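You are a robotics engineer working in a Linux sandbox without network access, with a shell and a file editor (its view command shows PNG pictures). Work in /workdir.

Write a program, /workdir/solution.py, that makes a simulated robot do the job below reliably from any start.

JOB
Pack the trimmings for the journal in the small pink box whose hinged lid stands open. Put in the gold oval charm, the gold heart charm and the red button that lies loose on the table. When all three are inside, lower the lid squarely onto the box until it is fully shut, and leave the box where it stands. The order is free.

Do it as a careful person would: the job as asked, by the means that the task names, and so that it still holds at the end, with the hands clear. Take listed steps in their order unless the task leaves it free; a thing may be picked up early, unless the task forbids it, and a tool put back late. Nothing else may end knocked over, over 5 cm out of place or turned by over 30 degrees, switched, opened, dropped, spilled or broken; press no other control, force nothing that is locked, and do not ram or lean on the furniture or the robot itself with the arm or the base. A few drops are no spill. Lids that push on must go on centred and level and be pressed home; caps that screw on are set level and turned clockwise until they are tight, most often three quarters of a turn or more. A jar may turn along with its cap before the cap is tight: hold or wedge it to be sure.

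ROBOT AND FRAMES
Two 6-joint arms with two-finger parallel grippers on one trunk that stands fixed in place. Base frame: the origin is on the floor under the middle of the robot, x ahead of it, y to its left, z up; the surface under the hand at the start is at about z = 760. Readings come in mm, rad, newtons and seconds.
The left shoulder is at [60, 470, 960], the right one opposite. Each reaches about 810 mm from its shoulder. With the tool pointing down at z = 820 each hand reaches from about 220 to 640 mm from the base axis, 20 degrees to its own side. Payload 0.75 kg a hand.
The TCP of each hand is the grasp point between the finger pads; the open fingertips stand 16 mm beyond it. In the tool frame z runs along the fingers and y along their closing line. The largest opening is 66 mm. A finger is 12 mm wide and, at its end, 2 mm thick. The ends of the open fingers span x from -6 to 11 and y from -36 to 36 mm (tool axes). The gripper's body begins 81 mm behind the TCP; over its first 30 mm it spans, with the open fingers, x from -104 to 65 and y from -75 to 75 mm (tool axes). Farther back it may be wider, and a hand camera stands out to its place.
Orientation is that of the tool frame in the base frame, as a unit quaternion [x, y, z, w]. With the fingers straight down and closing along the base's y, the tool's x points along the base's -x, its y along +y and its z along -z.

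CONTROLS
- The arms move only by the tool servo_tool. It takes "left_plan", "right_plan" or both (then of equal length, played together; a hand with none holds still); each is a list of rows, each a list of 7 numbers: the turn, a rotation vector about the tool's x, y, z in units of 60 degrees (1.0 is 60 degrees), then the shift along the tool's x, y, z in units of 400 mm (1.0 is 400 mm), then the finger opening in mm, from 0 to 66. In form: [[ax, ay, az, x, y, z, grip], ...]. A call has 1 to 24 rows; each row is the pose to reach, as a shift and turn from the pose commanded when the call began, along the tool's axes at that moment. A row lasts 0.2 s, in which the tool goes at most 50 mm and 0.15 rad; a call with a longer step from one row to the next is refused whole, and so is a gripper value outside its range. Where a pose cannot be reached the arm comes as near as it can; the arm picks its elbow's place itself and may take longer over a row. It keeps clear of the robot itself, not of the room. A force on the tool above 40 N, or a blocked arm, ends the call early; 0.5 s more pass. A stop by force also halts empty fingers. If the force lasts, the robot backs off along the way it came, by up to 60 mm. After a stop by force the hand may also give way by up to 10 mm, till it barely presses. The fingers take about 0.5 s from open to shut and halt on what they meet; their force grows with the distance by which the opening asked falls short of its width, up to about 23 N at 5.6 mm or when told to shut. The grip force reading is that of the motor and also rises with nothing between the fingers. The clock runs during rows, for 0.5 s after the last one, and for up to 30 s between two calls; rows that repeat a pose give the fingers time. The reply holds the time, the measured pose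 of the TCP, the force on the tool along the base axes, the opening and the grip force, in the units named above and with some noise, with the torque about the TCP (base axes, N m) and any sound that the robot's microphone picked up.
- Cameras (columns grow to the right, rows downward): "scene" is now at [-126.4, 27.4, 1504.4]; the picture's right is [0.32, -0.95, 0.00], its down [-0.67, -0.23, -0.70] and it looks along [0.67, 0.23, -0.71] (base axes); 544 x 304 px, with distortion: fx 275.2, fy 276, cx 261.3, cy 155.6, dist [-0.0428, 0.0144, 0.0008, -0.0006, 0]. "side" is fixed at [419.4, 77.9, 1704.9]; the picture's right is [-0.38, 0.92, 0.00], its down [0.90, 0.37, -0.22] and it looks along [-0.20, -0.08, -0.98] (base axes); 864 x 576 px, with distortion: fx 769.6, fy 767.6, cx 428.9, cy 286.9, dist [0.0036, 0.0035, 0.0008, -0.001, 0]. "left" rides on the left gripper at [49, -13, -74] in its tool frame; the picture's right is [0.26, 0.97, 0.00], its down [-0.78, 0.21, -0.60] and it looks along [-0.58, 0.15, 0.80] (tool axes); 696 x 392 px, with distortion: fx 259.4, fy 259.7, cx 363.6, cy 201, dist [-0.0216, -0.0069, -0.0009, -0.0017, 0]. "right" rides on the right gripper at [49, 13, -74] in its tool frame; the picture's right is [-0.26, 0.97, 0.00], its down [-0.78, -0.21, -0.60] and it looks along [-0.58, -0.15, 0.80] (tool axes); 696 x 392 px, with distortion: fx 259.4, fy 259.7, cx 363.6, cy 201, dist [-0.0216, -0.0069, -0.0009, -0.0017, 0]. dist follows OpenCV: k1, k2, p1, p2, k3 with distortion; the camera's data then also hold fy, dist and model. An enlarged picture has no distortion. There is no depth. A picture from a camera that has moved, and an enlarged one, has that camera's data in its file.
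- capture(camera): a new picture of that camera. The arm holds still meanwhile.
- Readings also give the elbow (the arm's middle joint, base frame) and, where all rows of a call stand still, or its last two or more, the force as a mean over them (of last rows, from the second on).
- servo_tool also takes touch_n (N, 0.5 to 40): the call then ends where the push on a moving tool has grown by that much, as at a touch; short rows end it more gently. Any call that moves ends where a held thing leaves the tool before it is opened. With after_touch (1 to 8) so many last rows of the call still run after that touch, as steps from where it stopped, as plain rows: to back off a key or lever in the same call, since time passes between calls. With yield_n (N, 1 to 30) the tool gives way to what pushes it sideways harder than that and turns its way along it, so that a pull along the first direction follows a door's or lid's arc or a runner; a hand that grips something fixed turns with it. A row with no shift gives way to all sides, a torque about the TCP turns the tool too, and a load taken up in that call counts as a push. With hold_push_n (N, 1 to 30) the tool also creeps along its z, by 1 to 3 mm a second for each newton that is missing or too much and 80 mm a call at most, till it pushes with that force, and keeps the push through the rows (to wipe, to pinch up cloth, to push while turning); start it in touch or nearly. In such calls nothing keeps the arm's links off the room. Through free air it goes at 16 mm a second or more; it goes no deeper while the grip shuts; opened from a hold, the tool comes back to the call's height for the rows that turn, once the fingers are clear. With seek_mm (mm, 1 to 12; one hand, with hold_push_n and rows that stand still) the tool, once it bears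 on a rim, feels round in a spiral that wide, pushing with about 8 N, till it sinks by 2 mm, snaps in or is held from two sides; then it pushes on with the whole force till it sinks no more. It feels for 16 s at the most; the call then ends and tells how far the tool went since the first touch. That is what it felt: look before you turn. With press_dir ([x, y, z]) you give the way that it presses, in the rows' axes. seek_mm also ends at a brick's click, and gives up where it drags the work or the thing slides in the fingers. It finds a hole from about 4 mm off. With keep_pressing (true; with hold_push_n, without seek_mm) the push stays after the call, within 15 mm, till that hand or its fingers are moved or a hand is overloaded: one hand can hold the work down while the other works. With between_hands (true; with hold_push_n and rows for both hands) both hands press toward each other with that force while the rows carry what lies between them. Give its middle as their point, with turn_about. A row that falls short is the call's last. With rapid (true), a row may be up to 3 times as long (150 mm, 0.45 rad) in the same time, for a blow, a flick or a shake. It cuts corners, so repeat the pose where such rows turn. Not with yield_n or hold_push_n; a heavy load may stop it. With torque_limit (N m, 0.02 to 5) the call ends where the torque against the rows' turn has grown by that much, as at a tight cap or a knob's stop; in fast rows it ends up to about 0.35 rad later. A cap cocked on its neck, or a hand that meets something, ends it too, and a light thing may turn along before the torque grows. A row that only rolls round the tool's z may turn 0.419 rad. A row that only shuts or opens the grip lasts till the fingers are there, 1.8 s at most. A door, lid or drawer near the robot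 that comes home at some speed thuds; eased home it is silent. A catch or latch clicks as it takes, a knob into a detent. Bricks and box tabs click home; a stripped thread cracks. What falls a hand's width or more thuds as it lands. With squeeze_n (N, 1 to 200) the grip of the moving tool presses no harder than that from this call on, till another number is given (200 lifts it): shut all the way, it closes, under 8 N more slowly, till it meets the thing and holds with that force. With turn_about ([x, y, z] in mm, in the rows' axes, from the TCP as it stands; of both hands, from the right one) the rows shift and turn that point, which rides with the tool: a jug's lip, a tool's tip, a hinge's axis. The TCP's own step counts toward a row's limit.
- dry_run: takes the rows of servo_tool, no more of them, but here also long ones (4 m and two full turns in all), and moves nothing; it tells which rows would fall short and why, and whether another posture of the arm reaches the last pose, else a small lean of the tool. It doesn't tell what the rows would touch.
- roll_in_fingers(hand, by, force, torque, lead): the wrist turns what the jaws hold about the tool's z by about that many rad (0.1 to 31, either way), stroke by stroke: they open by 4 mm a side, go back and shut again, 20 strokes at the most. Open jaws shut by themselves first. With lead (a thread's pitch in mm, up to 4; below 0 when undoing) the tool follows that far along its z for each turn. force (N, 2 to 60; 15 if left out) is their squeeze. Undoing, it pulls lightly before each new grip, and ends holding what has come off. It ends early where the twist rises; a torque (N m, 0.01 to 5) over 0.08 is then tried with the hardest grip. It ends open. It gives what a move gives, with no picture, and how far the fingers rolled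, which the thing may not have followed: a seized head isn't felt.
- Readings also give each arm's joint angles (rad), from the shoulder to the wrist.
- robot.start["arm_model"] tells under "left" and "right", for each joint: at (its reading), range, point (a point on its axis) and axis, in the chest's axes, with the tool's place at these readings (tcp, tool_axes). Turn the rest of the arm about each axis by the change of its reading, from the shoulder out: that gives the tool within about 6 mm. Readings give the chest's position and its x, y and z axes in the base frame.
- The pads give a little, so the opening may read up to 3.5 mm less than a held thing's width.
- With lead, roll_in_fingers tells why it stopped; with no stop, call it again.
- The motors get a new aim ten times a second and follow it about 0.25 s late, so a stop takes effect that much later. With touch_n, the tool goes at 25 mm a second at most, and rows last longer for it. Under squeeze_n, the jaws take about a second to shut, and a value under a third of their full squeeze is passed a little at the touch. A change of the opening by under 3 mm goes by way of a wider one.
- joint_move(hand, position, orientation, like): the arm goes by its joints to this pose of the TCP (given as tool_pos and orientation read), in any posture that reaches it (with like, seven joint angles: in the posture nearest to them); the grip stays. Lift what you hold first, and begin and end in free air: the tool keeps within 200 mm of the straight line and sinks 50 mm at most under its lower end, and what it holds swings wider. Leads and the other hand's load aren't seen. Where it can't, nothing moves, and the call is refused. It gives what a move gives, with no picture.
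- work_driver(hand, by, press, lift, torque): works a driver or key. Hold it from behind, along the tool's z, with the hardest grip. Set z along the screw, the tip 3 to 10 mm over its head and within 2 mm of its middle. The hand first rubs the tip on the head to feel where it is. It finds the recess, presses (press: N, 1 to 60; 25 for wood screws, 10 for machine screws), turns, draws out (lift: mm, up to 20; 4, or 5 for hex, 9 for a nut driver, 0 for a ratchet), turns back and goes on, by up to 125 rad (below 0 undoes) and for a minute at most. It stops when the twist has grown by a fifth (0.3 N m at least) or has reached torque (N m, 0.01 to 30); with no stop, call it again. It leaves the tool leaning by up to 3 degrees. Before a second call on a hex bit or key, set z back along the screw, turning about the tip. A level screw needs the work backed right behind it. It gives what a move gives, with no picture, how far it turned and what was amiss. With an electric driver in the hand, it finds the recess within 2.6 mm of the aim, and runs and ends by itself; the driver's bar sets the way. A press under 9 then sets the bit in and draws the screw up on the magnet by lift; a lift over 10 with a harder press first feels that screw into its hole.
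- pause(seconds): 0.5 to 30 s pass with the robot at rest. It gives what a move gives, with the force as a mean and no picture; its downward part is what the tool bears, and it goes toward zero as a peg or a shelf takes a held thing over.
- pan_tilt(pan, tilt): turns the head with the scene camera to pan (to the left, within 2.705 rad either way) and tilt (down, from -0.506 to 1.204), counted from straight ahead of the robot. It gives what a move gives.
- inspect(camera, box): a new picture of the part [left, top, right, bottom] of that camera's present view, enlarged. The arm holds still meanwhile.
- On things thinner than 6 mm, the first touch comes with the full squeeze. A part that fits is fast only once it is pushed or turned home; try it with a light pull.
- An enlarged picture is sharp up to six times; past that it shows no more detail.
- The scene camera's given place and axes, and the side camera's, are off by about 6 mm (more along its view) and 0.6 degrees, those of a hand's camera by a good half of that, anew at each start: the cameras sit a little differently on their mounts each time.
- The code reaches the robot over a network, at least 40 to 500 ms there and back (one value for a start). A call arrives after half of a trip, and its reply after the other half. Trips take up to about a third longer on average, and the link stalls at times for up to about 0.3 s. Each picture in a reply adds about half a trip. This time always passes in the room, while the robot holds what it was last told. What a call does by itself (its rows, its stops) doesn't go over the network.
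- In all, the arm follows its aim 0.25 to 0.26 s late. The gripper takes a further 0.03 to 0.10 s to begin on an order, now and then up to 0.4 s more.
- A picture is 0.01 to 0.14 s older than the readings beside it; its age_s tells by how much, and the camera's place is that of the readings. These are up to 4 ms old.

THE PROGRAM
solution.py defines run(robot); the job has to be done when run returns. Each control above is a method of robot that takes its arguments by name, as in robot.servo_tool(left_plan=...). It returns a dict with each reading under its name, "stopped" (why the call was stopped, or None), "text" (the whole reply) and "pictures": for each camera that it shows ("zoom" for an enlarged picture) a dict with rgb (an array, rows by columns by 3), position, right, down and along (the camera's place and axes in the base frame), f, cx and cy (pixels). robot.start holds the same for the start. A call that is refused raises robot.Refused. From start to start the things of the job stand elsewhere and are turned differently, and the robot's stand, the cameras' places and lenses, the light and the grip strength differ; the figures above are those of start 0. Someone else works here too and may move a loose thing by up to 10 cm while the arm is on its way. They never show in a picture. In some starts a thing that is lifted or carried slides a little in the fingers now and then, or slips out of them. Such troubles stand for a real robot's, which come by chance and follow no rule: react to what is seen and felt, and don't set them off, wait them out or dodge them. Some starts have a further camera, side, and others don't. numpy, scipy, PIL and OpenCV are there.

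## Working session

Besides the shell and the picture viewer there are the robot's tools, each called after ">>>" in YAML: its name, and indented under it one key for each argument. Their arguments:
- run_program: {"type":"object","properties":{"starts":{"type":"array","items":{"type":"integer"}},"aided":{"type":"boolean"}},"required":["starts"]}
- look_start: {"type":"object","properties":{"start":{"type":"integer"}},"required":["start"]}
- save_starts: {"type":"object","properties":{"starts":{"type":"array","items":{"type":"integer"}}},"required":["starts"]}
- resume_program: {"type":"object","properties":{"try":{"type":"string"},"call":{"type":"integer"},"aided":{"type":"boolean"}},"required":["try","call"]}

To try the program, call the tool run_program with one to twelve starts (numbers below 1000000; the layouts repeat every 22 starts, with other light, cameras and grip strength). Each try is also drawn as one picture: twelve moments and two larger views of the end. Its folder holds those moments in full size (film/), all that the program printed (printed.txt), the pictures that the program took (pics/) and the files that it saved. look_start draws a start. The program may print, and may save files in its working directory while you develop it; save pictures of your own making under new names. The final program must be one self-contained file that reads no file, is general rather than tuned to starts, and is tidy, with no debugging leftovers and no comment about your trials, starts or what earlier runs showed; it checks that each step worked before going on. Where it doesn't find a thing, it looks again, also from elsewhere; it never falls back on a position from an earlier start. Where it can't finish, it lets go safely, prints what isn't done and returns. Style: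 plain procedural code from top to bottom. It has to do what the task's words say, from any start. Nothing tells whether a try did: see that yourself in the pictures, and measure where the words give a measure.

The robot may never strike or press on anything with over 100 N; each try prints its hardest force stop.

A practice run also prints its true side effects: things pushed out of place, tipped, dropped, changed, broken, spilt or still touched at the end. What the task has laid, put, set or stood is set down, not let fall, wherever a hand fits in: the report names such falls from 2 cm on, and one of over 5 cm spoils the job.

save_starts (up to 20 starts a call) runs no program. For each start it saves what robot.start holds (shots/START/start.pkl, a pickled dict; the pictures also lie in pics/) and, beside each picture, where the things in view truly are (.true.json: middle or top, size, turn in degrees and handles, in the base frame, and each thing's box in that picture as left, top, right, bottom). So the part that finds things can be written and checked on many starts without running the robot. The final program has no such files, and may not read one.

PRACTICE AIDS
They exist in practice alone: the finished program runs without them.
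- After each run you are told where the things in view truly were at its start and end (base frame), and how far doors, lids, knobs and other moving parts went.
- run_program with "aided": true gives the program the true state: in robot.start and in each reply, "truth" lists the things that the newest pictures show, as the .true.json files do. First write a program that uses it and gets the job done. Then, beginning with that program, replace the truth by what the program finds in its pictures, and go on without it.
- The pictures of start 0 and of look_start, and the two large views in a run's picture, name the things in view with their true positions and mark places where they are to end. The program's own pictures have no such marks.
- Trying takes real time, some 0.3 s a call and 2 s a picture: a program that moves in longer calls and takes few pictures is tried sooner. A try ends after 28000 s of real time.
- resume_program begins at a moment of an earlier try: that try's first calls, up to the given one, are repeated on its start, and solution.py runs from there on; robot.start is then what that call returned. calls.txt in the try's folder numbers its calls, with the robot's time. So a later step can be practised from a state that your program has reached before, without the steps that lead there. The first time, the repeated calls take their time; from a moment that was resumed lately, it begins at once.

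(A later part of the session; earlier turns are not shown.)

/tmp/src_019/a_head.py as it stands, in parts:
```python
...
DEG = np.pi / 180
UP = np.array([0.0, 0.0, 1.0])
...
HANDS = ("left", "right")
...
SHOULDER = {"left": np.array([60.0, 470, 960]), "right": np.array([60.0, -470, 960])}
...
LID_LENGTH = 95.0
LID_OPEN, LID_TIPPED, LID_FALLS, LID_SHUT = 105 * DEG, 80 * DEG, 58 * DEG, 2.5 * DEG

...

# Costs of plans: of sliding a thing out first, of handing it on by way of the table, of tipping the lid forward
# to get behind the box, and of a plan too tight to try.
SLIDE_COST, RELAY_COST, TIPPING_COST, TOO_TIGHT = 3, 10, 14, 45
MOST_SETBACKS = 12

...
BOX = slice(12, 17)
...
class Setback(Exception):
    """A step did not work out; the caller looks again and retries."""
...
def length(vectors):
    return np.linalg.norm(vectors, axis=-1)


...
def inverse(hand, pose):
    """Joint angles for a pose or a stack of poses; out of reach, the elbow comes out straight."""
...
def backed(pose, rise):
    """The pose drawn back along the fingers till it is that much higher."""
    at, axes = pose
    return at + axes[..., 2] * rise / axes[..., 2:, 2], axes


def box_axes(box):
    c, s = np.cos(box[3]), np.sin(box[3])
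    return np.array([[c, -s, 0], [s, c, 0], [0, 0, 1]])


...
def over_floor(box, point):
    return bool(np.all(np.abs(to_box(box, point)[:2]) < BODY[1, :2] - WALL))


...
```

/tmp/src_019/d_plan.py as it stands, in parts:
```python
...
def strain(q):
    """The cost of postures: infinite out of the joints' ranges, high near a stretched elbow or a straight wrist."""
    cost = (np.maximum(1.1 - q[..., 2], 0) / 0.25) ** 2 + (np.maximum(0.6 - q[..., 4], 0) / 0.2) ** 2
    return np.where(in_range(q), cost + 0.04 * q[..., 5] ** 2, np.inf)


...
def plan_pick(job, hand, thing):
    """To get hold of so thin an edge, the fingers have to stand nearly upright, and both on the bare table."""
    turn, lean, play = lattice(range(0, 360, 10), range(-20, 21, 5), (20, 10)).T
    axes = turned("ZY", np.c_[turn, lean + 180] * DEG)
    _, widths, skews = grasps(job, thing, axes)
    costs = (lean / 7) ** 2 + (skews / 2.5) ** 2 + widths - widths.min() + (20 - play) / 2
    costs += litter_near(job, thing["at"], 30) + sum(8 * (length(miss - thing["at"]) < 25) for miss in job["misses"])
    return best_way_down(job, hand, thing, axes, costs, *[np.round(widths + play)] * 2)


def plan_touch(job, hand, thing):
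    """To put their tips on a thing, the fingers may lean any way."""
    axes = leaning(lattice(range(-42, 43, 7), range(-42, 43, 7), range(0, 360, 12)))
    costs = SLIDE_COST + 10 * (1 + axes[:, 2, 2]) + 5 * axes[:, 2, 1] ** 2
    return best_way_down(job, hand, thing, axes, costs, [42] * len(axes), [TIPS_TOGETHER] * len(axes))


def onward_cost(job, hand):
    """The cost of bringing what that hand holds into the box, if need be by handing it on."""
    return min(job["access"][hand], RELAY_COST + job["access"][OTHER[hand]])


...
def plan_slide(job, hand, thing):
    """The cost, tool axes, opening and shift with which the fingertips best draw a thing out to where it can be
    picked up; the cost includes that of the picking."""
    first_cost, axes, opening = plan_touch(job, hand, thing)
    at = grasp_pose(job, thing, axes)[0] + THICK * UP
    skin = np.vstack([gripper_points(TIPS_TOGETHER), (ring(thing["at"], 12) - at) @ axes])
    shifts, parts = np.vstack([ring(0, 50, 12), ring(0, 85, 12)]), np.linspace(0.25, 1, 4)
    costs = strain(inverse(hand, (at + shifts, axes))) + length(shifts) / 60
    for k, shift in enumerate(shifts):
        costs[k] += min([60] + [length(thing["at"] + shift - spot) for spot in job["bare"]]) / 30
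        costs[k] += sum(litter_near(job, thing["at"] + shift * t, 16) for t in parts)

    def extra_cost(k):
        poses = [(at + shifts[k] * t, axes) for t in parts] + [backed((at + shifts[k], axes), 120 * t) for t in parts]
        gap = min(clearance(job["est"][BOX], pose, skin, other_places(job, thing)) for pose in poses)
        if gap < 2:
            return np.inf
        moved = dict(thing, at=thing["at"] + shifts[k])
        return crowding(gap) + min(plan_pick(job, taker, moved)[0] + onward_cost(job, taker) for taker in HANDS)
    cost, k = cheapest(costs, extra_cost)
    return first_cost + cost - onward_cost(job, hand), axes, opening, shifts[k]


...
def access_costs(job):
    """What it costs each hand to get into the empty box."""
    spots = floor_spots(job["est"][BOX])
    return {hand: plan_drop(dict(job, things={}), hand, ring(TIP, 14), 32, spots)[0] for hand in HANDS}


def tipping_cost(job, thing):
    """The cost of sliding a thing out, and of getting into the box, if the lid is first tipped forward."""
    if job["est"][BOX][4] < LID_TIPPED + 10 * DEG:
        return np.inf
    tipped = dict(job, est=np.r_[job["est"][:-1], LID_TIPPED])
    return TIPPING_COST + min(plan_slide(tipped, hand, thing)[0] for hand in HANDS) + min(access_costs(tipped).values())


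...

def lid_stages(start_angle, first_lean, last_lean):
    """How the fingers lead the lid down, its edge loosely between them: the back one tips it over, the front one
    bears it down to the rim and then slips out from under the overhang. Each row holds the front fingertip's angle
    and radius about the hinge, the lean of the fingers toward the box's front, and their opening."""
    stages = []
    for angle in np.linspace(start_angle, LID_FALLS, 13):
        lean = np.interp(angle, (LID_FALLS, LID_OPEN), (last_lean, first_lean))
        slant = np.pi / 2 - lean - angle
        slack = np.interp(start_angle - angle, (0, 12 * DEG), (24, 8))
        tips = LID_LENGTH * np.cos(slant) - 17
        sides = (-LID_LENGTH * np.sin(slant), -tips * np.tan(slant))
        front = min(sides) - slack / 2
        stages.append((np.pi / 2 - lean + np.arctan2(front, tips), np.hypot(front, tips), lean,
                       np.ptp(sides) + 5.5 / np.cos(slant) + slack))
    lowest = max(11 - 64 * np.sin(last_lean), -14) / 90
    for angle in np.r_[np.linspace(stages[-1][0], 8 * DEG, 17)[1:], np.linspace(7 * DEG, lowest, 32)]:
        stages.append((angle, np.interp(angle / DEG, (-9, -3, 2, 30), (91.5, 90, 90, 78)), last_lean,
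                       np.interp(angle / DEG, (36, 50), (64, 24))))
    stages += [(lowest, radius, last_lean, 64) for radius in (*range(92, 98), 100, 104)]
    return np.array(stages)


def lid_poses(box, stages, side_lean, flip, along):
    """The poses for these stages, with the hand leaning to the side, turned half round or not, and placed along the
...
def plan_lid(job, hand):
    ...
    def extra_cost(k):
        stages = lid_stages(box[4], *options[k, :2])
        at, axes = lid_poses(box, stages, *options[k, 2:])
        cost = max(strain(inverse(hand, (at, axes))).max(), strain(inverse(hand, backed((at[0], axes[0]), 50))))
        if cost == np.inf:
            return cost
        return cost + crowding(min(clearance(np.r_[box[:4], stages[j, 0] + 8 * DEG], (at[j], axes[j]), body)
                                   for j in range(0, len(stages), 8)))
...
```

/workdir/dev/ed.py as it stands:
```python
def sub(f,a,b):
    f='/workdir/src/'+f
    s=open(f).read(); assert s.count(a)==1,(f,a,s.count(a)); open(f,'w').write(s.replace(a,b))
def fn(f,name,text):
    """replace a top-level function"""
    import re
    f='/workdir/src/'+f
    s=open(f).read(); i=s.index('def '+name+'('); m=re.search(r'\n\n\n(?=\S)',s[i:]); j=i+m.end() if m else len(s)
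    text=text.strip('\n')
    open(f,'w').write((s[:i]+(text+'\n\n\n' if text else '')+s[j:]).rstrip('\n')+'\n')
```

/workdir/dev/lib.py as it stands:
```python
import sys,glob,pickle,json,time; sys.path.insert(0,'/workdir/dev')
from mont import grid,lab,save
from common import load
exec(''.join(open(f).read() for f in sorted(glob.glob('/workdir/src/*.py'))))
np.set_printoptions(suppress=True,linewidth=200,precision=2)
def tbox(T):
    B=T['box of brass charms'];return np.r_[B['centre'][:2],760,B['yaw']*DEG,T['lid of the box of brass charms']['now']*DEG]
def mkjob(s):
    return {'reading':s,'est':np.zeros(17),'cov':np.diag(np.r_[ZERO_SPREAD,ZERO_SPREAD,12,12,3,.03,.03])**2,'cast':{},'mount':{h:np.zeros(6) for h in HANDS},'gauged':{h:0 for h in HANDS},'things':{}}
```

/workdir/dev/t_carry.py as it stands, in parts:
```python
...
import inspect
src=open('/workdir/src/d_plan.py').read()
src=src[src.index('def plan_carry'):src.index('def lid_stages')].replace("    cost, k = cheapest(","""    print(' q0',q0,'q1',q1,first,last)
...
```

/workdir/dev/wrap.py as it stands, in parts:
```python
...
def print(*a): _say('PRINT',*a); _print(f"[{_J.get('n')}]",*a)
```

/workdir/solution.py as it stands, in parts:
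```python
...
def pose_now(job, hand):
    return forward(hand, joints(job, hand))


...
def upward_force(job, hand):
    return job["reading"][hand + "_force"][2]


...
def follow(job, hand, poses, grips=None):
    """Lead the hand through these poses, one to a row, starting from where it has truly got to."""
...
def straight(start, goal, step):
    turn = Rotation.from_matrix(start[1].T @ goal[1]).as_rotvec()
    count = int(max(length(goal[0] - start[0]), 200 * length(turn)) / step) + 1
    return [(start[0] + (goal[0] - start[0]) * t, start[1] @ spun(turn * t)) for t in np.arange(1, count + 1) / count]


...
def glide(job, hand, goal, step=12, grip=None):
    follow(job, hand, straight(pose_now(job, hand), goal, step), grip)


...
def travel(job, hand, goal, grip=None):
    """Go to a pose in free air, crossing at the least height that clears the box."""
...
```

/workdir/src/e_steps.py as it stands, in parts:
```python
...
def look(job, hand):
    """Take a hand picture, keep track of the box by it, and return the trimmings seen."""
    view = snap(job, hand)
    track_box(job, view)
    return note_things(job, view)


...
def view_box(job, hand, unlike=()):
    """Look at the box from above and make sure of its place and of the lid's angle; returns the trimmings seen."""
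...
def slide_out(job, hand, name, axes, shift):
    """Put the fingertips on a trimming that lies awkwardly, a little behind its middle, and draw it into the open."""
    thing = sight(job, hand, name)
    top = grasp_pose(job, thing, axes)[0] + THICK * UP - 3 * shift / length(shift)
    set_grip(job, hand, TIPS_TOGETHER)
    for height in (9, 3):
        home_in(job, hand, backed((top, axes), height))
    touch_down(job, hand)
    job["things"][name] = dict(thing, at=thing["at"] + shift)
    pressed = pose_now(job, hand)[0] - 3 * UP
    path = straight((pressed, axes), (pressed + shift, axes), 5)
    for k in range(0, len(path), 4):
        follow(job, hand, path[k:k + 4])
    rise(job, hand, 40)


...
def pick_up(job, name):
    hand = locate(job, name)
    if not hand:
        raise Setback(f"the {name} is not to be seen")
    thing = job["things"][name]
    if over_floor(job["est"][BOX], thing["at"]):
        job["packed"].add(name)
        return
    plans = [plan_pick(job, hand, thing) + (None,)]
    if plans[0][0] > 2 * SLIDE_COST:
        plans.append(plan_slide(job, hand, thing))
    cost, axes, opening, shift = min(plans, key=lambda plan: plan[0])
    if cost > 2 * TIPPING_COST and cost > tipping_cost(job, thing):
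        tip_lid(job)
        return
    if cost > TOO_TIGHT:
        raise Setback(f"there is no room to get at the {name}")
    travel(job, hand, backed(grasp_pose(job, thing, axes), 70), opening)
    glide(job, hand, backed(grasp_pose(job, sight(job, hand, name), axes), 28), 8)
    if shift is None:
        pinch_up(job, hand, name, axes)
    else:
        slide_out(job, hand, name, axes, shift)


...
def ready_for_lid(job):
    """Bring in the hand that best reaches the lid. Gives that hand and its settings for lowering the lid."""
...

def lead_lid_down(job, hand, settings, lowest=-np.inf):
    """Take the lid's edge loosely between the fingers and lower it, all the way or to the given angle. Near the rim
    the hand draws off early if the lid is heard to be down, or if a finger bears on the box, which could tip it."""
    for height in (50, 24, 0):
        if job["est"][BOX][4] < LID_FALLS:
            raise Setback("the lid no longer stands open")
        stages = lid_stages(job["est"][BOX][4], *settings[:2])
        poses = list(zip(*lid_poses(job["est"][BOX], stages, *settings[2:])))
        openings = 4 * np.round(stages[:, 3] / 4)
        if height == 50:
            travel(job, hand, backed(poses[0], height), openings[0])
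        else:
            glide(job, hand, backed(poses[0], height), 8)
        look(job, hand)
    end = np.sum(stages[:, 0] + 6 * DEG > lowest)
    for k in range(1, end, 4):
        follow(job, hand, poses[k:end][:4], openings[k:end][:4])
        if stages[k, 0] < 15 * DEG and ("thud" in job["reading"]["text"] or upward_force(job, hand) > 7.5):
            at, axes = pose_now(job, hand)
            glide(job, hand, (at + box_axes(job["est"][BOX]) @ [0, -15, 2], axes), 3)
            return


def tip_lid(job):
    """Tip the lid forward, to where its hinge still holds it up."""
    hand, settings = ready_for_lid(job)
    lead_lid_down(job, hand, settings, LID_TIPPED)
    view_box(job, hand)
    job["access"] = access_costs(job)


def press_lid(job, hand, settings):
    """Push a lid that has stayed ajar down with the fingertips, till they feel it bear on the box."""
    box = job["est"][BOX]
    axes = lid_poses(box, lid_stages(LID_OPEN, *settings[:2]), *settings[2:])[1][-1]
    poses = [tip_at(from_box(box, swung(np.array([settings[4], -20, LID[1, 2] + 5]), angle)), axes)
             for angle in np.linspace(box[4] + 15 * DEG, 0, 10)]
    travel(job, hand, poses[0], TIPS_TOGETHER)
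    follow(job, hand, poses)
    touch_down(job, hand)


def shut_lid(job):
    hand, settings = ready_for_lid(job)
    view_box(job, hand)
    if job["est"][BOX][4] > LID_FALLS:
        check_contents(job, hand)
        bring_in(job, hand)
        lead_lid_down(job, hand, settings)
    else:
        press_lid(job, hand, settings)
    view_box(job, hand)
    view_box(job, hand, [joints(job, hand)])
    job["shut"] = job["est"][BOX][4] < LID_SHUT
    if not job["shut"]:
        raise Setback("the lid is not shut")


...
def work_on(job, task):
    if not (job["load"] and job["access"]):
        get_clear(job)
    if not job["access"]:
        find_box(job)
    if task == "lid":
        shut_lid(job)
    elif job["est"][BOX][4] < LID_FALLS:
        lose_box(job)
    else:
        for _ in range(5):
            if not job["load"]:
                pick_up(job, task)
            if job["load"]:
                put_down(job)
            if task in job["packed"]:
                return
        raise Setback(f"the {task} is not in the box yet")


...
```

View /workdir/runs/020_start230/film.png

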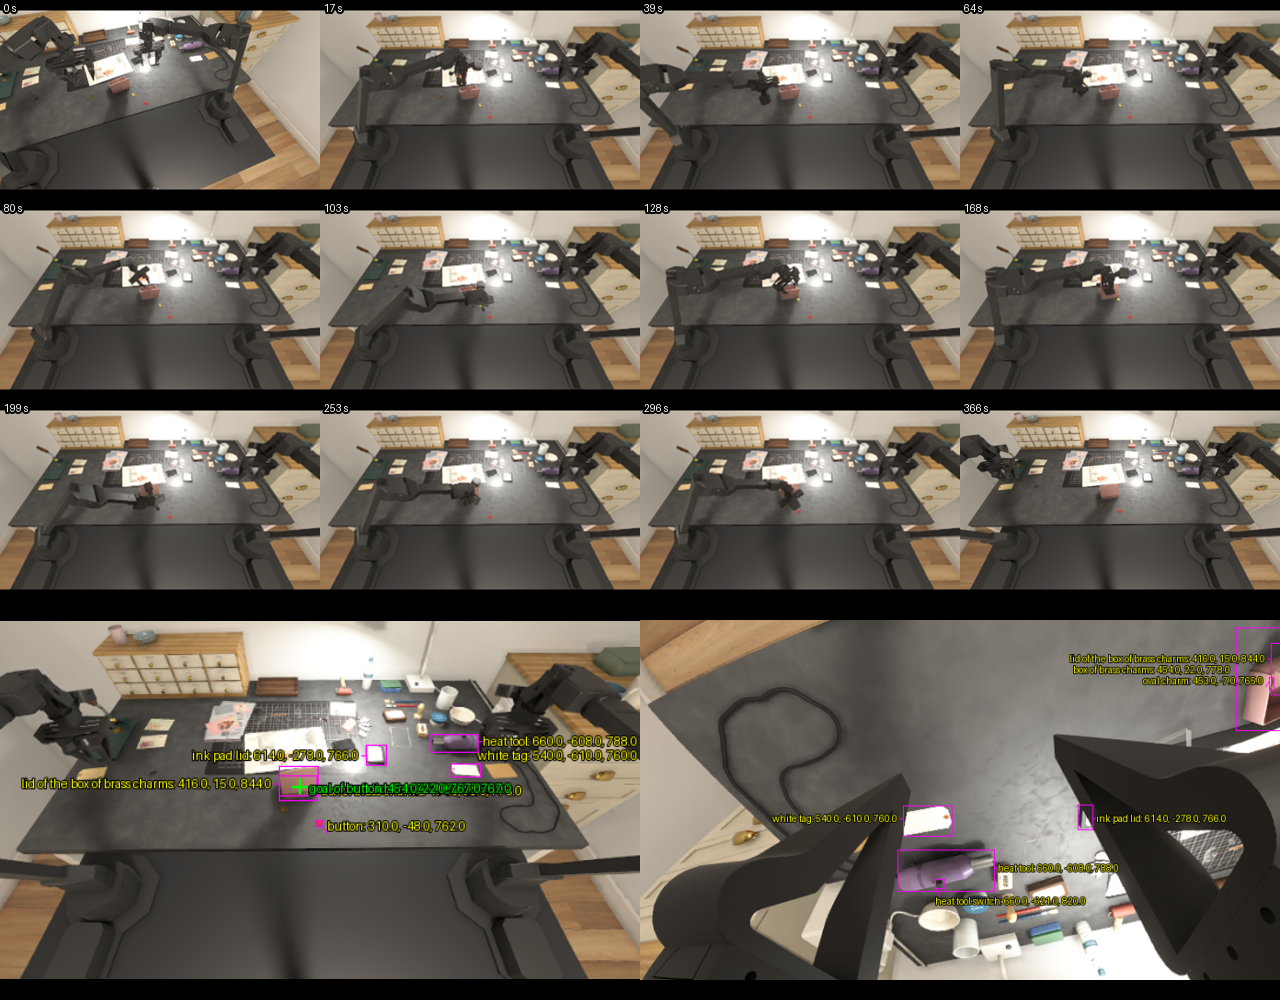

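```bash
cd /workdir && cat dev/pinch.py; cat dev/t_plan.py; cat dev/t_cov.py
```

```text
from lp import *
import os
def rows(d):
    if os.path.exists(d+'/pinch.pkl'): return pickle.load(open(d+'/pinch.pkl','rb'))
    L=pickle.load(open(d+'/log.pkl','rb'));out=[]
    for n,(k,w,r,st) in enumerate(L):
        if w.endswith('pinch_up>set_grip'):
            h=[h for h in HANDS if h+'_plan' in st['kw']][0]
            pre=[x[2] for x in L[:n] if 'left_tool_pos' in x[2]][-1]
            job={'reading':pre,'est':st['est']};p=pose_now(job,h)
            name,t=min(st['things'].items(),key=lambda x:length(x[1]['at']-tip_of(p)))
            e=(grasp_pose(job,t,p[1])[0]-p[0])*[1,1,0]@p[1];_,wd,sk=grasps(job,t,p[1][None])
            ws=[]
            for x in L[n:]:
                if x[0]=='servo_tool' and h+'_plan' in x[3]['kw']:
                    if x[3]['kw'][h+'_plan'][-1][6]>0: break
                    ws.append(x[2][h+'_grip_width'])
            stop=any(x[2].get('stopped') for x in L[n:n+len(ws)+1])
            out.append((d[-11:].replace('start',''),n,name[:4],round(np.degrees(np.arccos(min(1,-p[1][2,2])))),round(joints(job,h)[2],2),round(e[0],1),round(e[1],1),round(height_of(job,p),1),round(float(wd[0]),1),round(float(sk[0]),1),ws[0],r[h+'_force'][2],'ok' if min(ws)>10 and not stop else 'LOST@%d'%len(ws)))
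    pickle.dump(out,open(d+'/pinch.pkl','wb'));return out
R=[r for a in sys.argv[2:] for d in sorted(glob.glob(f'/workdir/runs/{a}*')) for r in rows(d)]
print('run call item lean q2 aside off z width skew grip Fz',len(R))
for r in sorted(R,key=lambda r:r[2]):
    if sys.argv[1]=='all' or r[-1]!='ok': print(*r)
from lib import *
def fake(t):
    a=np.linspace(0,2*np.pi,60);o=np.c_[np.cos(a),np.sin(a)]*np.array(t['size'][:2])/2
    return {'at':np.array(t['centre']),'outline':o@turned('z',t['yaw']*DEG)[:2,:2].T}
def lean(a): return round(np.degrees(np.arccos(np.clip(-a[2,2],-1,1))))
class R: pass
def setpose(job,h,p,g):
    job['reading']=dict(job['reading']);job['reading'].update({h+'_tool_pos':p[0],h+'_orientation':Rotation.from_matrix(p[1]).as_quat(),h+'_grip_width':g})
def mk(n):
    s,T=load(n);r=R();r.start=s;job=new_job(r);job['est'][BOX]=box=tbox(T)
    job['access']={h:plan_drop(job,h,ring(TIP,14),32,floor_spots(box))[0] for h in HANDS}
    job['things']={k:fake(T[k]) for k in TRIMMINGS if k in T}
    job['bare']=[p for p in np.vstack([ring(box[:3],115,12),ring(box[:3],150,12)]) if 255<p[0]<470]
    return job,box
def simulate(job,name):
    job['slides']=0;o='';box=job['est'][BOX]
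    for _ in range(4):
        t=job['things'][name];t0=time.time()
        h=choose_hand(job,t);P=[plan_pick(job,h,t)+(None,)]
        if P[0][0]>2*SLIDE_COST: P.append(plan_slide(job,h,t))
        c,a,op,d=min(P,key=lambda x:x[0])
        o+=f' {h[0]}{c:.0f}/{lean(a)}'
        if c>45: return o+' FAIL'
        p=grasp_pose(job,t,a)
        if d is not None:
            o+=f'S{np.int32(to_box(box,t["at"])[:2])}>{np.int32(to_box(box,t["at"]+d)[:2])}({time.time()-t0:.0f}s)';job['things'][name]=dict(t,at=t['at']+d);continue
        job['things'].pop(name);rim=ring(0,14)@a+TIP;setpose(job,h,backed(p,18),20)
        c,g=plan_drop(job,h,rim,30,floor_spots(box))
        if c>RELAY_COST+job['access'][OTHER[h]] and job['access'][OTHER[h]]<job['access'][h]:
            sp=relay_spots(job,OTHER[h])
            if sp: c,g=min((c,g),plan_drop(job,h,rim,30,sp),key=lambda x:x[0])
        t0=time.time();P=plan_carry(job,h,backed(g,40),rim)
        o+=f' d{c:.0f}/{lean(g[1])}{np.int32(to_box(box,tip_of(g))[:2])} c{len(P)}({time.time()-t0:.0f}s)'
        job['things'][name]=dict(t,at=np.r_[tip_of(g)[:2],762])
        if over_floor(box,tip_of(g)): job['packed'].add(name);return o
    return o+' LOOP'
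if __name__=='__main__':
  for n in map(int,sys.argv[1:]):
    job,box=mk(n)
    print(n,' |'.join(simulate(job,k) for k in list(job['things'])),'| lid %.1f'%min(plan_lid(job,h)[0] for h in HANDS),flush=True)
from t_plan import *
def best(job,box,p):
    t=dict(job['things']['heart charm'],at=p);job=dict(job,things={'heart charm':t})
    r=min((plan_touch(job,h,t)[0],h) for h in HANDS)
    if r[0]>99: return ' - '
    return '%d/%d'%(r[0],min(99,plan_slide(job,r[1],t)[0]))
for n in map(int,sys.argv[1:]):
  job,box=mk(n)
  for a in (105,80):
    job['est'][BOX][4]=a*DEG;t0=time.time()
    print(n,a,' | '.join(' '.join(best(job,box,from_box(box,np.array([x,y,3.]))) for x in (-40,-12,12,40)) for y in (66,84,100)),'%.0fs'%(time.time()-t0),flush=True)
```

```bash
cd /workdir && cat > dev/stat.py <<'E'
import glob,re,sys,collections
P=collections.defaultdict(list);S=[]
for d in sorted(glob.glob('/workdir/runs/0*')):
    if int(d.split('/')[-1][:3])<int(sys.argv[1]): continue
    try: t=open(d+'/trace.txt').read().split('\n')
    except: continue
    lean=None;cur=None;sl=None;name='?'
    for i,l in enumerate(t):
        if m:=re.search(r'plan_pick (\w+) (\S+) (\d+)',l): lean=int(m[3])
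        if m:=re.search(r'plan_slide (\S+) (\d+) \[(.*?)\]',l): sl=(int(m[2]),m[3])
        if 'pinch_up' in l and '(0,)' in l:
            rest=t[i+1:]; end=next((j for j,x in enumerate(rest) if 'put_down' in x and '(66,)' in x or 'get_clear' in x),len(rest))
            txt=' '.join(rest[:end]); r='miss' if 'missed' in txt else 'slip' if 'slipped' in txt else 'ok'
            P[lean].append((r,d[-12:],l.split()[0],re.findall(r'(oval|heart|button)',' '.join(x for x in rest[:end] if 'PRINT' in x))[:1]))
for k in sorted(P): print(k,collections.Counter(x[0] for x in P[k]),[x for x in P[k] if x[0]!='ok'])
E
python dev/stat.py 12
```

```text
0 Counter({'ok': 121, 'miss': 3, 'slip': 2}) [('miss', 's/012_start4', '[34]', ['oval']), ('miss', 's/012_start4', '[52]', ['oval']), ('miss', 's/012_start4', '[72]', ['oval']), ('slip', 's/013_start4', '[56]', ['oval']), ('slip', 's/016_start3', '[110]', ['heart'])]
5 Counter({'ok': 17, 'miss': 1}) [('miss', '/016_start24', '[98]', ['heart'])]
10 Counter({'ok': 17, 'slip': 1}) [('slip', 's/012_start4', '[139]', ['heart'])]
15 Counter({'ok': 3, 'slip': 1}) [('slip', 's/013_start4', '[79]', ['oval'])]
20 Counter({'ok': 2, 'miss': 2, 'slip': 2}) [('miss', '019_start120', '[105]', ['heart']), ('slip', '019_start120', '[136]', ['heart']), ('miss', '020_start230', '[65]', ['heart']), ('slip', '020_start230', '[136]', ['heart'])]
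```

```bash
cd /workdir && mv dev/stat.py dev/leans.py && cat > dev/slides.py <<'E'
import glob,re,sys,numpy as np
np.set_printoptions(precision=0,suppress=True)
for d in sorted(glob.glob('/workdir/runs/0*')):
    if int(d.split('/')[-1][:3])<int(sys.argv[1]): continue
    try: t=open(d+'/trace.txt').read().split('\n')
    except: continue
    for i,l in enumerate(t):
        if m:=re.search(r'plan_slide (\S+) (\d+) \[(.*?)\]',l): sl=(float(m[1]),int(m[2]),np.array(m[3].split(),float)[:2])
        if 'seen' in l: seen=re.findall(r'(\w{4}) \[([^\]]*)\] \[',l)
        if 'slide_out' in l and '(4,)' in l:
            out=[]
            for nm,p in seen:
                p=np.array(p.split(),float)
                for x in t[i:]:
                    if m:=re.search(nm+r' \[([^\]]*)\] \[',x): out.append((nm,np.array(m[1].split(),float)-p));break
            rows=[x for x in t[i:i+40] if re.search(r'slide_out [lr] \d',x)]
            hs=[re.search(r'tip\(box\) \[([^\]]*)\]',x)[1].split()[2] for x in rows]; fz=[re.search(r'F \[([^\]]*)\]',x)[1].split()[2] for x in rows]
            td=[x for x in t[i:i+40] if 'slide_out>touch' in x]
            h0=re.search(r'tip\(box\) \[([^\]]*)\]',td[-1])[1].split()[2] if td else None
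            print(d[-12:],l.split()[0],*sl,*[f'{a}{b}' for a,b in out],'h',h0,*hs,'Fz',*fz)
E
python dev/slides.py 10; python dev/lp.py 020_start230 2 1 64 69 92 135
```

```text
Traceback (most recent call last):
  File "/workdir/dev/slides.py", line 20, in <module>
    print(d[-12:],l.split()[0],*sl,*[f'{a}{b}' for a,b in out],'h',h0,*hs,'Fz',*fz)
                                ^^
NameError: name 'sl' is not defined. Did you mean: 'l'?
```

View /workdir/dev/m.png

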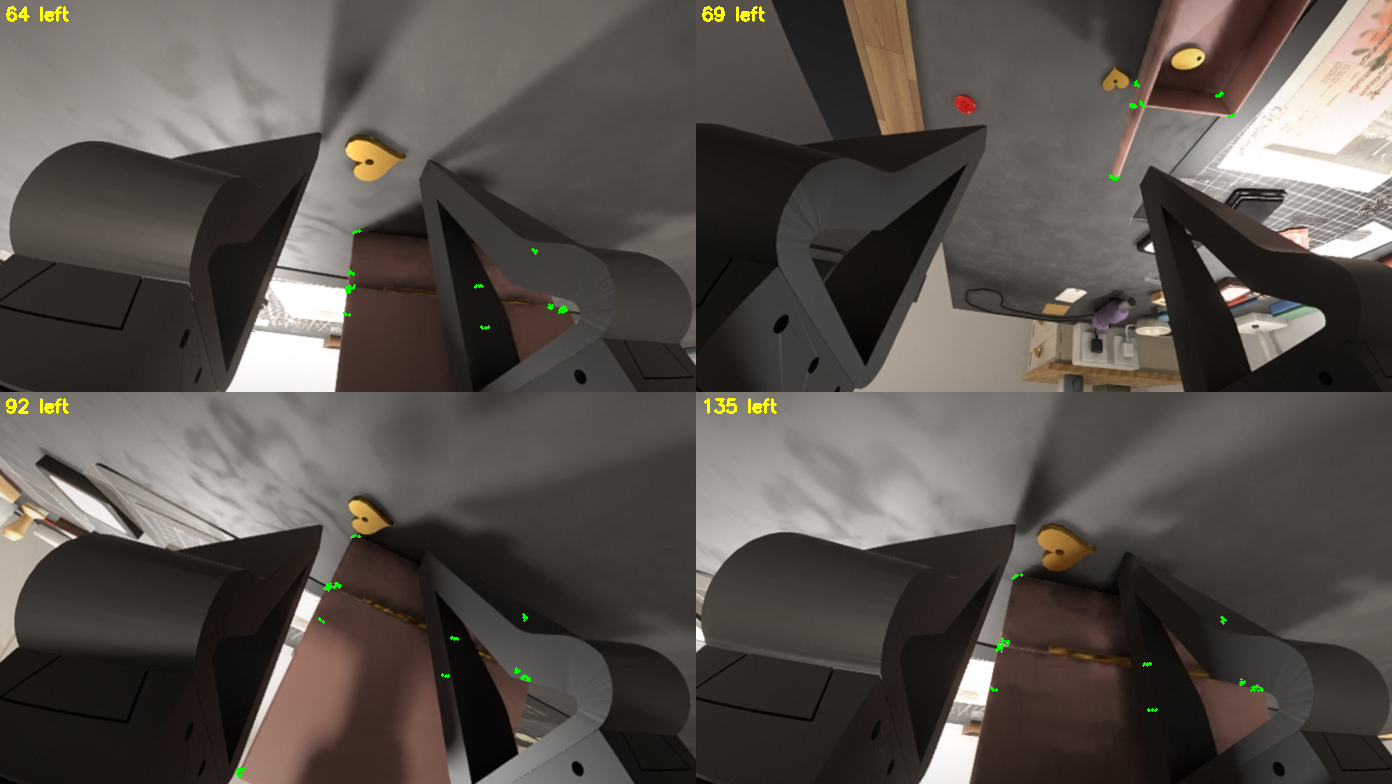

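```bash
cd /workdir && python dev/slides.py 12
```

```text
Traceback (most recent call last):
  File "/workdir/dev/slides.py", line 20, in <module>
    print(d[-12:],l.split()[0],*sl,*[f'{a}{b}' for a,b in out],'h',h0,*hs,'Fz',*fz)
                                ^^
NameError: name 'sl' is not defined. Did you mean: 'l'?
```

```bash
cd /workdir && sed -i 's/^    for i,l in enumerate(t):/    sl=("?",)\n    for i,l in enumerate(t):/' dev/slides.py && python dev/slides.py 12
```

```text
s/012_start1 [40] ? oval[41. 19.] h 5.8 5.9 5.6 5.6 Fz 4.9 8.2 9.9
/012_start10 [53] ? hear[-10.  20.] h 7. 6.9 3.9 3.9 Fz -5.9 -4.5 -5.6
/012_start14 [23] ? oval[-75.  47.] h 6.1 6.4 6.2 6.1 6.2 5.8 Fz -6.7 -4.0 -0.6 1.6 3.9
/013_start38 [24] 6.6 24 [-74.  42.] oval[-66.  40.] h 5.8 5.9 5.7 5.8 5.6 5.5 Fz -5.2 -3.4 -3.2 2.0 2.5
s/013_start4 [23] 6.7 0 [-25.  43.] oval[-22.  38.] h 2.6 2.7 2.6 2.4 Fz -3.6 -2.4 -0.4
s/013_start4 [141] 13.4 32 [ 0. 85.] butt[ 2. 85.] h 10.4 10.6 10.3 10.2 10. 9.9 Fz -6.0 -5.6 -3.0 -3.6 -2.9
s/013_start4 [199] 8.7 32 [-42.  74.] oval[-12.  30.] h 5.5 5.8 5.7 4.3 3.1 2.6 Fz -8.4 -6.0 -9.1 -10.5 -9.7
s/013_start4 [227] 7.8 16 [ 0. 50.] oval[ 2. 15.] h 4.5 5. 1.8 1.6 Fz -8.0 -6.4 -8.8
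/013_start43 [67] 25.5 32 [-43.  25.] hear[-42.  25.] h 6.5 7.4 7.2 7.1 Fz -6.7 -4.1 -4.0
/013_start43 [94] 6.2 24 [-42.  74.] hear[-39.  74.] h 6.5 6.6 6.6 6.8 6.7 6.6 Fz -4.6 -2.9 -2.8 -0.6 0.0
/016_start11 [25] 6.4 0 [-43.  25.] oval[-38.  20.] h 2.9 3.1 3.1 2.7 Fz -4.7 -3.8 -1.3
/016_start24 [68] 6.6 22 [ 25. -43.] hear[ 22. -39.] h 5.2 5.1 4.8 4.5 Fz 5.4 5.8 8.7
/016_start24 [109] 6.1 7 [-74. -42.] hear[-72. -40.] h 3.2 3.1 3.3 3.1 3.1 2.9 Fz -3.5 -2.7 -0.7 1.6 2.9
/016_start30 [44] 5.3 0 [43. 25.] oval[37. 21.] h 2.7 3. 2.8 2.5 Fz 3.1 7.9 14.1
/016_start30 [137] 6.2 28 [-25. -43.] butt[-23. -43.] h 5.2 5.8 5.6 5.5 Fz -5.5 -4.0 -2.2
/017_start24 [27] 24.9 40 [ -0. -85.] hear[  4. -75.] h 3.5 6.3 6.1 6.1 5.7 5.5 Fz -6.1 -6.9 -4.7 -3.8 -2.0
/017_start24 [55] 5.5 16 [ 25. -43.] hear[ 21. -35.] h 2.1 3.7 3.7 3.9 Fz -6.2 -3.5 3.8
/017_start24 [77] 6.3 0 [-25. -43.] hear[-19. -34.] h 2.1 2.2 2.1 2.1 Fz -4.4 -1.2 -1.8
018_start100 [36] 7.2 16 [ 0. 50.] oval[ 3. 48.] h 4.2 4.3 4.1 4.1 Fz -3.2 0.3 0.2
018_start102 [23] 8.7 36 [ 0. 85.] oval[ 1. 82.] h 6.4 6.4 6.5 6.2 6.1 6.1 Fz -5.7 -4.9 -5.2 -4.1 11.5
018_start103 [38] 7.0 29 [-42.  74.] oval[-36.  67.] h 6.2 6.5 6.4 6.4 6.2 6.1 Fz -6.2 -2.4 -2.3 1.6 3.0
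018_start105 [101] 7.5 22 [-43. -25.] butt[-47. -26.] h 4.1 4.4 3.9 3.8 Fz -5.6 -1.5 -3.1
018_start107 [23] 7.3 14 [-25.  43.] oval[-20.  39.] h 4.1 4.4 4.3 4. Fz -4.2 -1.8 1.9
018_start109 [23] 14.0 31 [-25.  43.] oval[-22.  44.] h 5.1 7.1 6.8 7. 5.3 5.2 Fz -4.6 -2.3 0.0 -4.2 -0.2
018_start109 [45] 6.7 14 [-25.  43.] oval[-24.  43.] h 5.1 5.3 5.2 5.2 Fz -4.2 -0.2 2.3
018_start109 [97] 15.0 34 [-74.  42.] hear[-76.  47.] h 7.6 8. 7.9 7.8 7.7 7.7 Fz -5.4 -3.6 -3.0 -1.5 -0.7
018_start111 [41] 7.4 25 [25. 43.] oval[24. 37.] h 5.3 5.7 5.7 5.4 Fz 5.4 5.4 7.3
019_start109 [23] 15.4 31 [-25.  43.] oval[-22.  42.] h 5.2 7.1 7.2 6.7 5.3 5. 4.9 Fz -6.5 -3.5 -0.9 -4.4 -2.0 2.0
019_start109 [45] 6.8 14 [-25.  43.] oval[-22.  44.] h 5.2 5.3 5. 4.9 Fz -4.4 -2.0 2.0
019_start109 [96] 15.7 34 [-74.  42.] hear[-77.  49.] h 7.6 8.1 8. 7.8 7.9 7.6 Fz -5.9 -4.3 -2.5 -2.4 0.6
019_start112 [71] 6.8 25 [ -0. -50.] hear[  4. -45.] h 5.1 5.5 5.1 5. Fz -5.4 -3.6 -3.9
019_start113 [95] 11.2 29 [-42. -74.] hear[-30. -52.] h 4.9 5.5 5.6 5.2 2.7 2.5 Fz -6.7 -4.3 -2.5 -2.9 -5.7
019_start114 [23] 5.9 0 [-25.  43.] oval[-22.  38.] h 2.4 2.4 2.2 2.1 Fz -4.3 -2.4 0.5
019_start120 [148] 10.9 22 [ 0. 85.] butt[ 4. 89.] h 6.6 6.7 6.1 6. 6. 5.7 Fz -3.5 -1.1 -2.6 -0.9 0.8
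019_start121 [27] 6.2 0 [-43.  25.] oval[-36.  24.] h 2.6 2.8 2.7 2.7 Fz -3.5 -2.9 -1.9
019_start131 [23] 16.4 31 [-25.  43.] oval[-22.  43.] h 5.2 7.2 7.1 7. 5.1 5.1 5. Fz -6.2 -2.4 -1.3 -3.6 0.0 1.3
019_start131 [45] 7.2 14 [ 0. 50.] oval[ 1. 50.] h 5.2 5.1 5.1 5. Fz -3.6 0.0 1.3
020_start221 [41] 8.1 22 [25. 43.] oval[1. 2.] h 5.2 7. 3.8 3.9 Fz 3.5 4.1 2.6
020_start221 [135] 20.6 37 [25. 43.] hear[22. 40.] h 7.5 7.4 7.4 7.5 Fz -6.7 -6.1 -5.1
020_start221 [160] 15.2 34 [ 0. 85.] hear[-6. 84.] h 7.6 7.5 7.4 7.3 7.3 7.1 Fz -5.4 -6.6 -4.0 -2.7 -1.5
020_start224 [23] 5.7 0 [-25.  43.] oval[-20.  33.] h 2.8 3.1 2.7 2.6 Fz -4.7 -4.1 -0.3
020_start224 [163] 20.8 37 [43. 25.] butt[38. 25.] h 8.7 9.4 9.1 8.9 Fz -5.9 -5.2 -3.1
020_start224 [188] 18.8 37 [-25.  43.] butt[-27.  46.] h 8.6 9. 8.9 8.7 Fz -5.8 -4.8 -3.3
020_start229 [36] 8.1 28 [42. 74.] oval[46. 75.] h 6.5 7. 6.7 6.2 6.4 6.5 Fz -6.6 -6.5 5.8 7.8 9.4
020_start230 [93] 22.4 36 [-42.  74.] hear[-6. 13.] h 8.1 8. 5.5 5.4 5.4 5.3 Fz -6.7 -7.3 -6.7 -6.2 -6.1
020_start230 [149] 10.5 22 [42. 74.] butt[41. 71.] h 8. 7.9 7.7 7.6 7.3 6.9 Fz -6.4 -4.9 -3.0 -3.2 -0.8
020_start231 [24] 6.2 0 [-25.  43.] oval[-34.  34.] h 1.2 1.4 1.3 1.4 Fz -5.5 -2.4 -0.1
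```

```bash
cd /workdir && cp -r src /tmp/src_020 && cat > /tmp/p4.py <<'E'
import sys; sys.path.insert(0,'/workdir/dev')
from ed import *
H='a_head.py';P='d_plan.py';S='e_steps.py'
sub(H,'LID_OPEN, LID_TIPPED, LID_FALLS, LID_SHUT = 105 * DEG, 80 * DEG,','LID_OPEN, LID_TIPPED, LID_FALLS, LID_SHUT = 105 * DEG, 80 * DEG,')
sub(P,'''    costs = (lean / 7) ** 2 + (skews / 2.5) ** 2 + widths - widths.min() + (20 - play) / 2
''','''    costs = np.maximum(lean / 7, 0) * 0 + np.abs(lean / 8) ** 3.5 + (skews / 2.5) ** 2 + widths - widths.min() + (20 - play) / 2
'''.replace('np.maximum(lean / 7, 0) * 0 + ',''))
fn(P,'choose_hand','')
sub(P,'''    picked up; the cost includes that of the picking."""
    first_cost, axes, opening = plan_touch(job, hand, thing)
''','''    picked up; the cost includes the rest of its way into the box."""
    first_cost, axes, opening = plan_touch(job, hand, thing)
''')
sub(P,'''    costs = strain(inverse(hand, (at + shifts, axes))) + length(shifts) / 60
''','''    costs = first_cost + strain(inverse(hand, (at + shifts, axes))) + length(shifts) / 60
''')
sub(P,'''    return first_cost + cost - onward_cost(job, hand), axes, opening, shifts[k]
''','''    return cost, axes, opening, shifts[k]


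def plan_fetch(job, hand, thing):
    """The better of picking a thing up and sliding it out first, in the form of plan_slide; a pick has no shift."""
    cost, axes, opening = plan_pick(job, hand, thing)
    plans = [(cost + onward_cost(job, hand), axes, opening, None)]
    if cost > 2 * SLIDE_COST:
        plans.append(plan_slide(job, hand, thing))
    return min(plans, key=lambda plan: plan[0])


def choose_hand(job, thing):
    inside = over_floor(job["est"][BOX], thing["at"])
    return min(HANDS, key=lambda hand: (job["access"][hand] if inside else plan_fetch(job, hand, thing)[0],
                                        length(thing["at"] - SHOULDER[hand])))
''')
fn(P,'tipping_cost','''def better_lid_angle(job, thing, cost):
    """The angle to which the lid should first be swung, if any, where fetching a thing now has this cost:
    forward to make room behind the box, and back again once that room is no longer needed."""
    tipped = job["est"][BOX][4] < LID_TIPPED + 10 * DEG
    if not tipped and cost < TIGHT:
        return None
    trial = dict(job, est=np.r_[job["est"][:-1], LID_OPEN if tipped else LID_TIPPED])
    if tipped:
        trial["access"] = access_costs(trial)
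    trial_cost = min(plan_fetch(trial, hand, thing)[0] for hand in HANDS)
    return trial["est"][-1] if trial_cost < (min(cost, TIGHT - TIPPING_COST) if tipped else cost - TIPPING_COST) else None
''')
sub(H,'''# Costs of plans: of sliding a thing out first, of handing it on by way of the table, of tipping the lid forward
# to get behind the box, and of a plan too tight to try.
SLIDE_COST, RELAY_COST, TIPPING_COST, TOO_TIGHT = 3, 10, 14, 45
''','''# Costs of plans: of sliding a thing out first, of handing it on by way of the table, of tipping the lid forward
# to get behind the box, of a tight plan, and of one too tight to try.
SLIDE_COST, RELAY_COST, TIPPING_COST, TIGHT, TOO_TIGHT = 3, 10, 10, 34, 45
''')
sub(S,'''    plans = [plan_pick(job, hand, thing) + (None,)]
    if plans[0][0] > 2 * SLIDE_COST:
        plans.append(plan_slide(job, hand, thing))
    cost, axes, opening, shift = min(plans, key=lambda plan: plan[0])
    if cost > 2 * TIPPING_COST and cost > tipping_cost(job, thing):
        tip_lid(job)
        return
    if cost > TOO_TIGHT:
''','''    cost, axes, opening, shift = plan_fetch(job, hand, thing)
    angle = better_lid_angle(job, thing, cost)
    if angle:
        swing_lid(job, angle)
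        return
    if not cost < TOO_TIGHT + onward_cost(job, hand):
''')
sub(S,'''    pressed = pose_now(job, hand)[0] - 3 * UP
    path = straight((pressed, axes), (pressed + shift, axes), 5)
''','''    at = pose_now(job, hand)[0]
    path = straight((at - 5 * UP, axes), (at + shift - UP, axes), 5)
''')
# lid stages
sub(P,'''def lid_stages(start_angle, first_lean, last_lean):
    """How the fingers lead the lid down, its edge loosely between them: the back one tips it over, the front one
    bears it down to the rim and then slips out from under the overhang. Each row holds the front fingertip's angle
    and radius about the hinge, the lean of the fingers toward the box's front, and their opening."""
    stages = []
    for angle in np.linspace(start_angle, LID_FALLS, 13):
''','''def lid_stages(start_angle, end_angle, first_lean, last_lean):
    """How the fingers lead the lid, its edge loosely between them. To shut it, the back one tips it over, and the
    front one bears it down to the rim and slips out from under the overhang. Each row holds the front fingertip's
    angle and radius about the hinge, the lean of the fingers toward the box's front, and their opening."""
    stages = []
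    for angle in np.linspace(start_angle, max(end_angle, LID_FALLS), 13):
''')
sub(P,'slack = np.interp(start_angle - angle,','slack = np.interp(abs(start_angle - angle),')
sub(P,'''    lowest = max(11 - 64''','''    if end_angle > LID_FALLS:
        return np.array(stages)
    lowest = max(11 - 64''')
sub(P,'stages = lid_stages(box[4], *options[k, :2])','stages = lid_stages(LID_OPEN, 0, *options[k, :2])')
fn(S,'lead_lid_down','''def lead_lid(job, hand, settings, angle):
    """Take the lid's edge loosely between the fingers and lead it to an angle. Near the rim the hand draws off
    early if the lid is heard to be down, or if a finger bears on the box, which could tip it."""
    for height in (50, 24, 0):
        if job["est"][BOX][4] < LID_FALLS:
            raise Setback("the lid no longer stands open")
        stages = lid_stages(job["est"][BOX][4], angle, *settings[:2])
        poses = list(zip(*lid_poses(job["est"][BOX], stages, *settings[2:])))
        openings = 4 * np.round(stages[:, 3] / 4)
        if height == 50:
            travel(job, hand, backed(poses[0], height), openings[0])
        else:
            glide(job, hand, backed(poses[0], height), 8)
        look(job, hand)
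    for k in range(1, len(poses), 4):
        follow(job, hand, poses[k:k + 4], openings[k:k + 4])
        if stages[k, 0] < 15 * DEG and ("thud" in job["reading"]["text"] or upward_force(job, hand) > 7.5):
            at, axes = pose_now(job, hand)
            glide(job, hand, (at + box_axes(job["est"][BOX]) @ [0, -15, 2], axes), 3)
            return
''')
fn(S,'tip_lid','''def swing_lid(job, angle):
    """Lead the lid to an angle at which its hinge holds it up, aiming a little lower to stay off its stop."""
    hand, settings = ready_for_lid(job)
    lead_lid(job, hand, settings, angle - 2 * DEG)
    view_box(job, hand)
    job["access"] = access_costs(job)
    if abs(job["est"][BOX][4] - angle) > 10 * DEG:
        raise Setback("the lid did not follow the fingers")
''')
sub(S,'lid_stages(LID_OPEN, *settings[:2])','lid_stages(LID_OPEN, 0, *settings[:2])')
sub(S,'lead_lid_down(job, hand, settings)','lead_lid(job, hand, settings, 0)')
sub(S,'for _ in range(5):\n            if not job["load"]:','for _ in range(7):\n            if not job["load"]:')
E
python /tmp/p4.py; dev/build.sh; awk 'length>120' solution.py
cat > /tmp/t.py <<'E'
import sys; sys.path.insert(0,'/workdir/dev')
from lp import *
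print(np.round(lid_stages(105*DEG,0,0,25*DEG)[:13,0]/DEG,1), np.linspace(105,58,13))
E
python /tmp/t.py
```

```text
1504 lines
    return trial["est"][-1] if trial_cost < (min(cost, TIGHT - TIPPING_COST) if tipped else cost - TIPPING_COST) else None
[96.1 94.2 92.2 90.2 86.4 82.5 78.6 74.6 70.7 66.5 62.2 57.9 53.6] [105.   101.08  97.17  93.25  89.33  85.42  81.5   77.58  73.67  69.75  65.83  61.92  58.  ]
```

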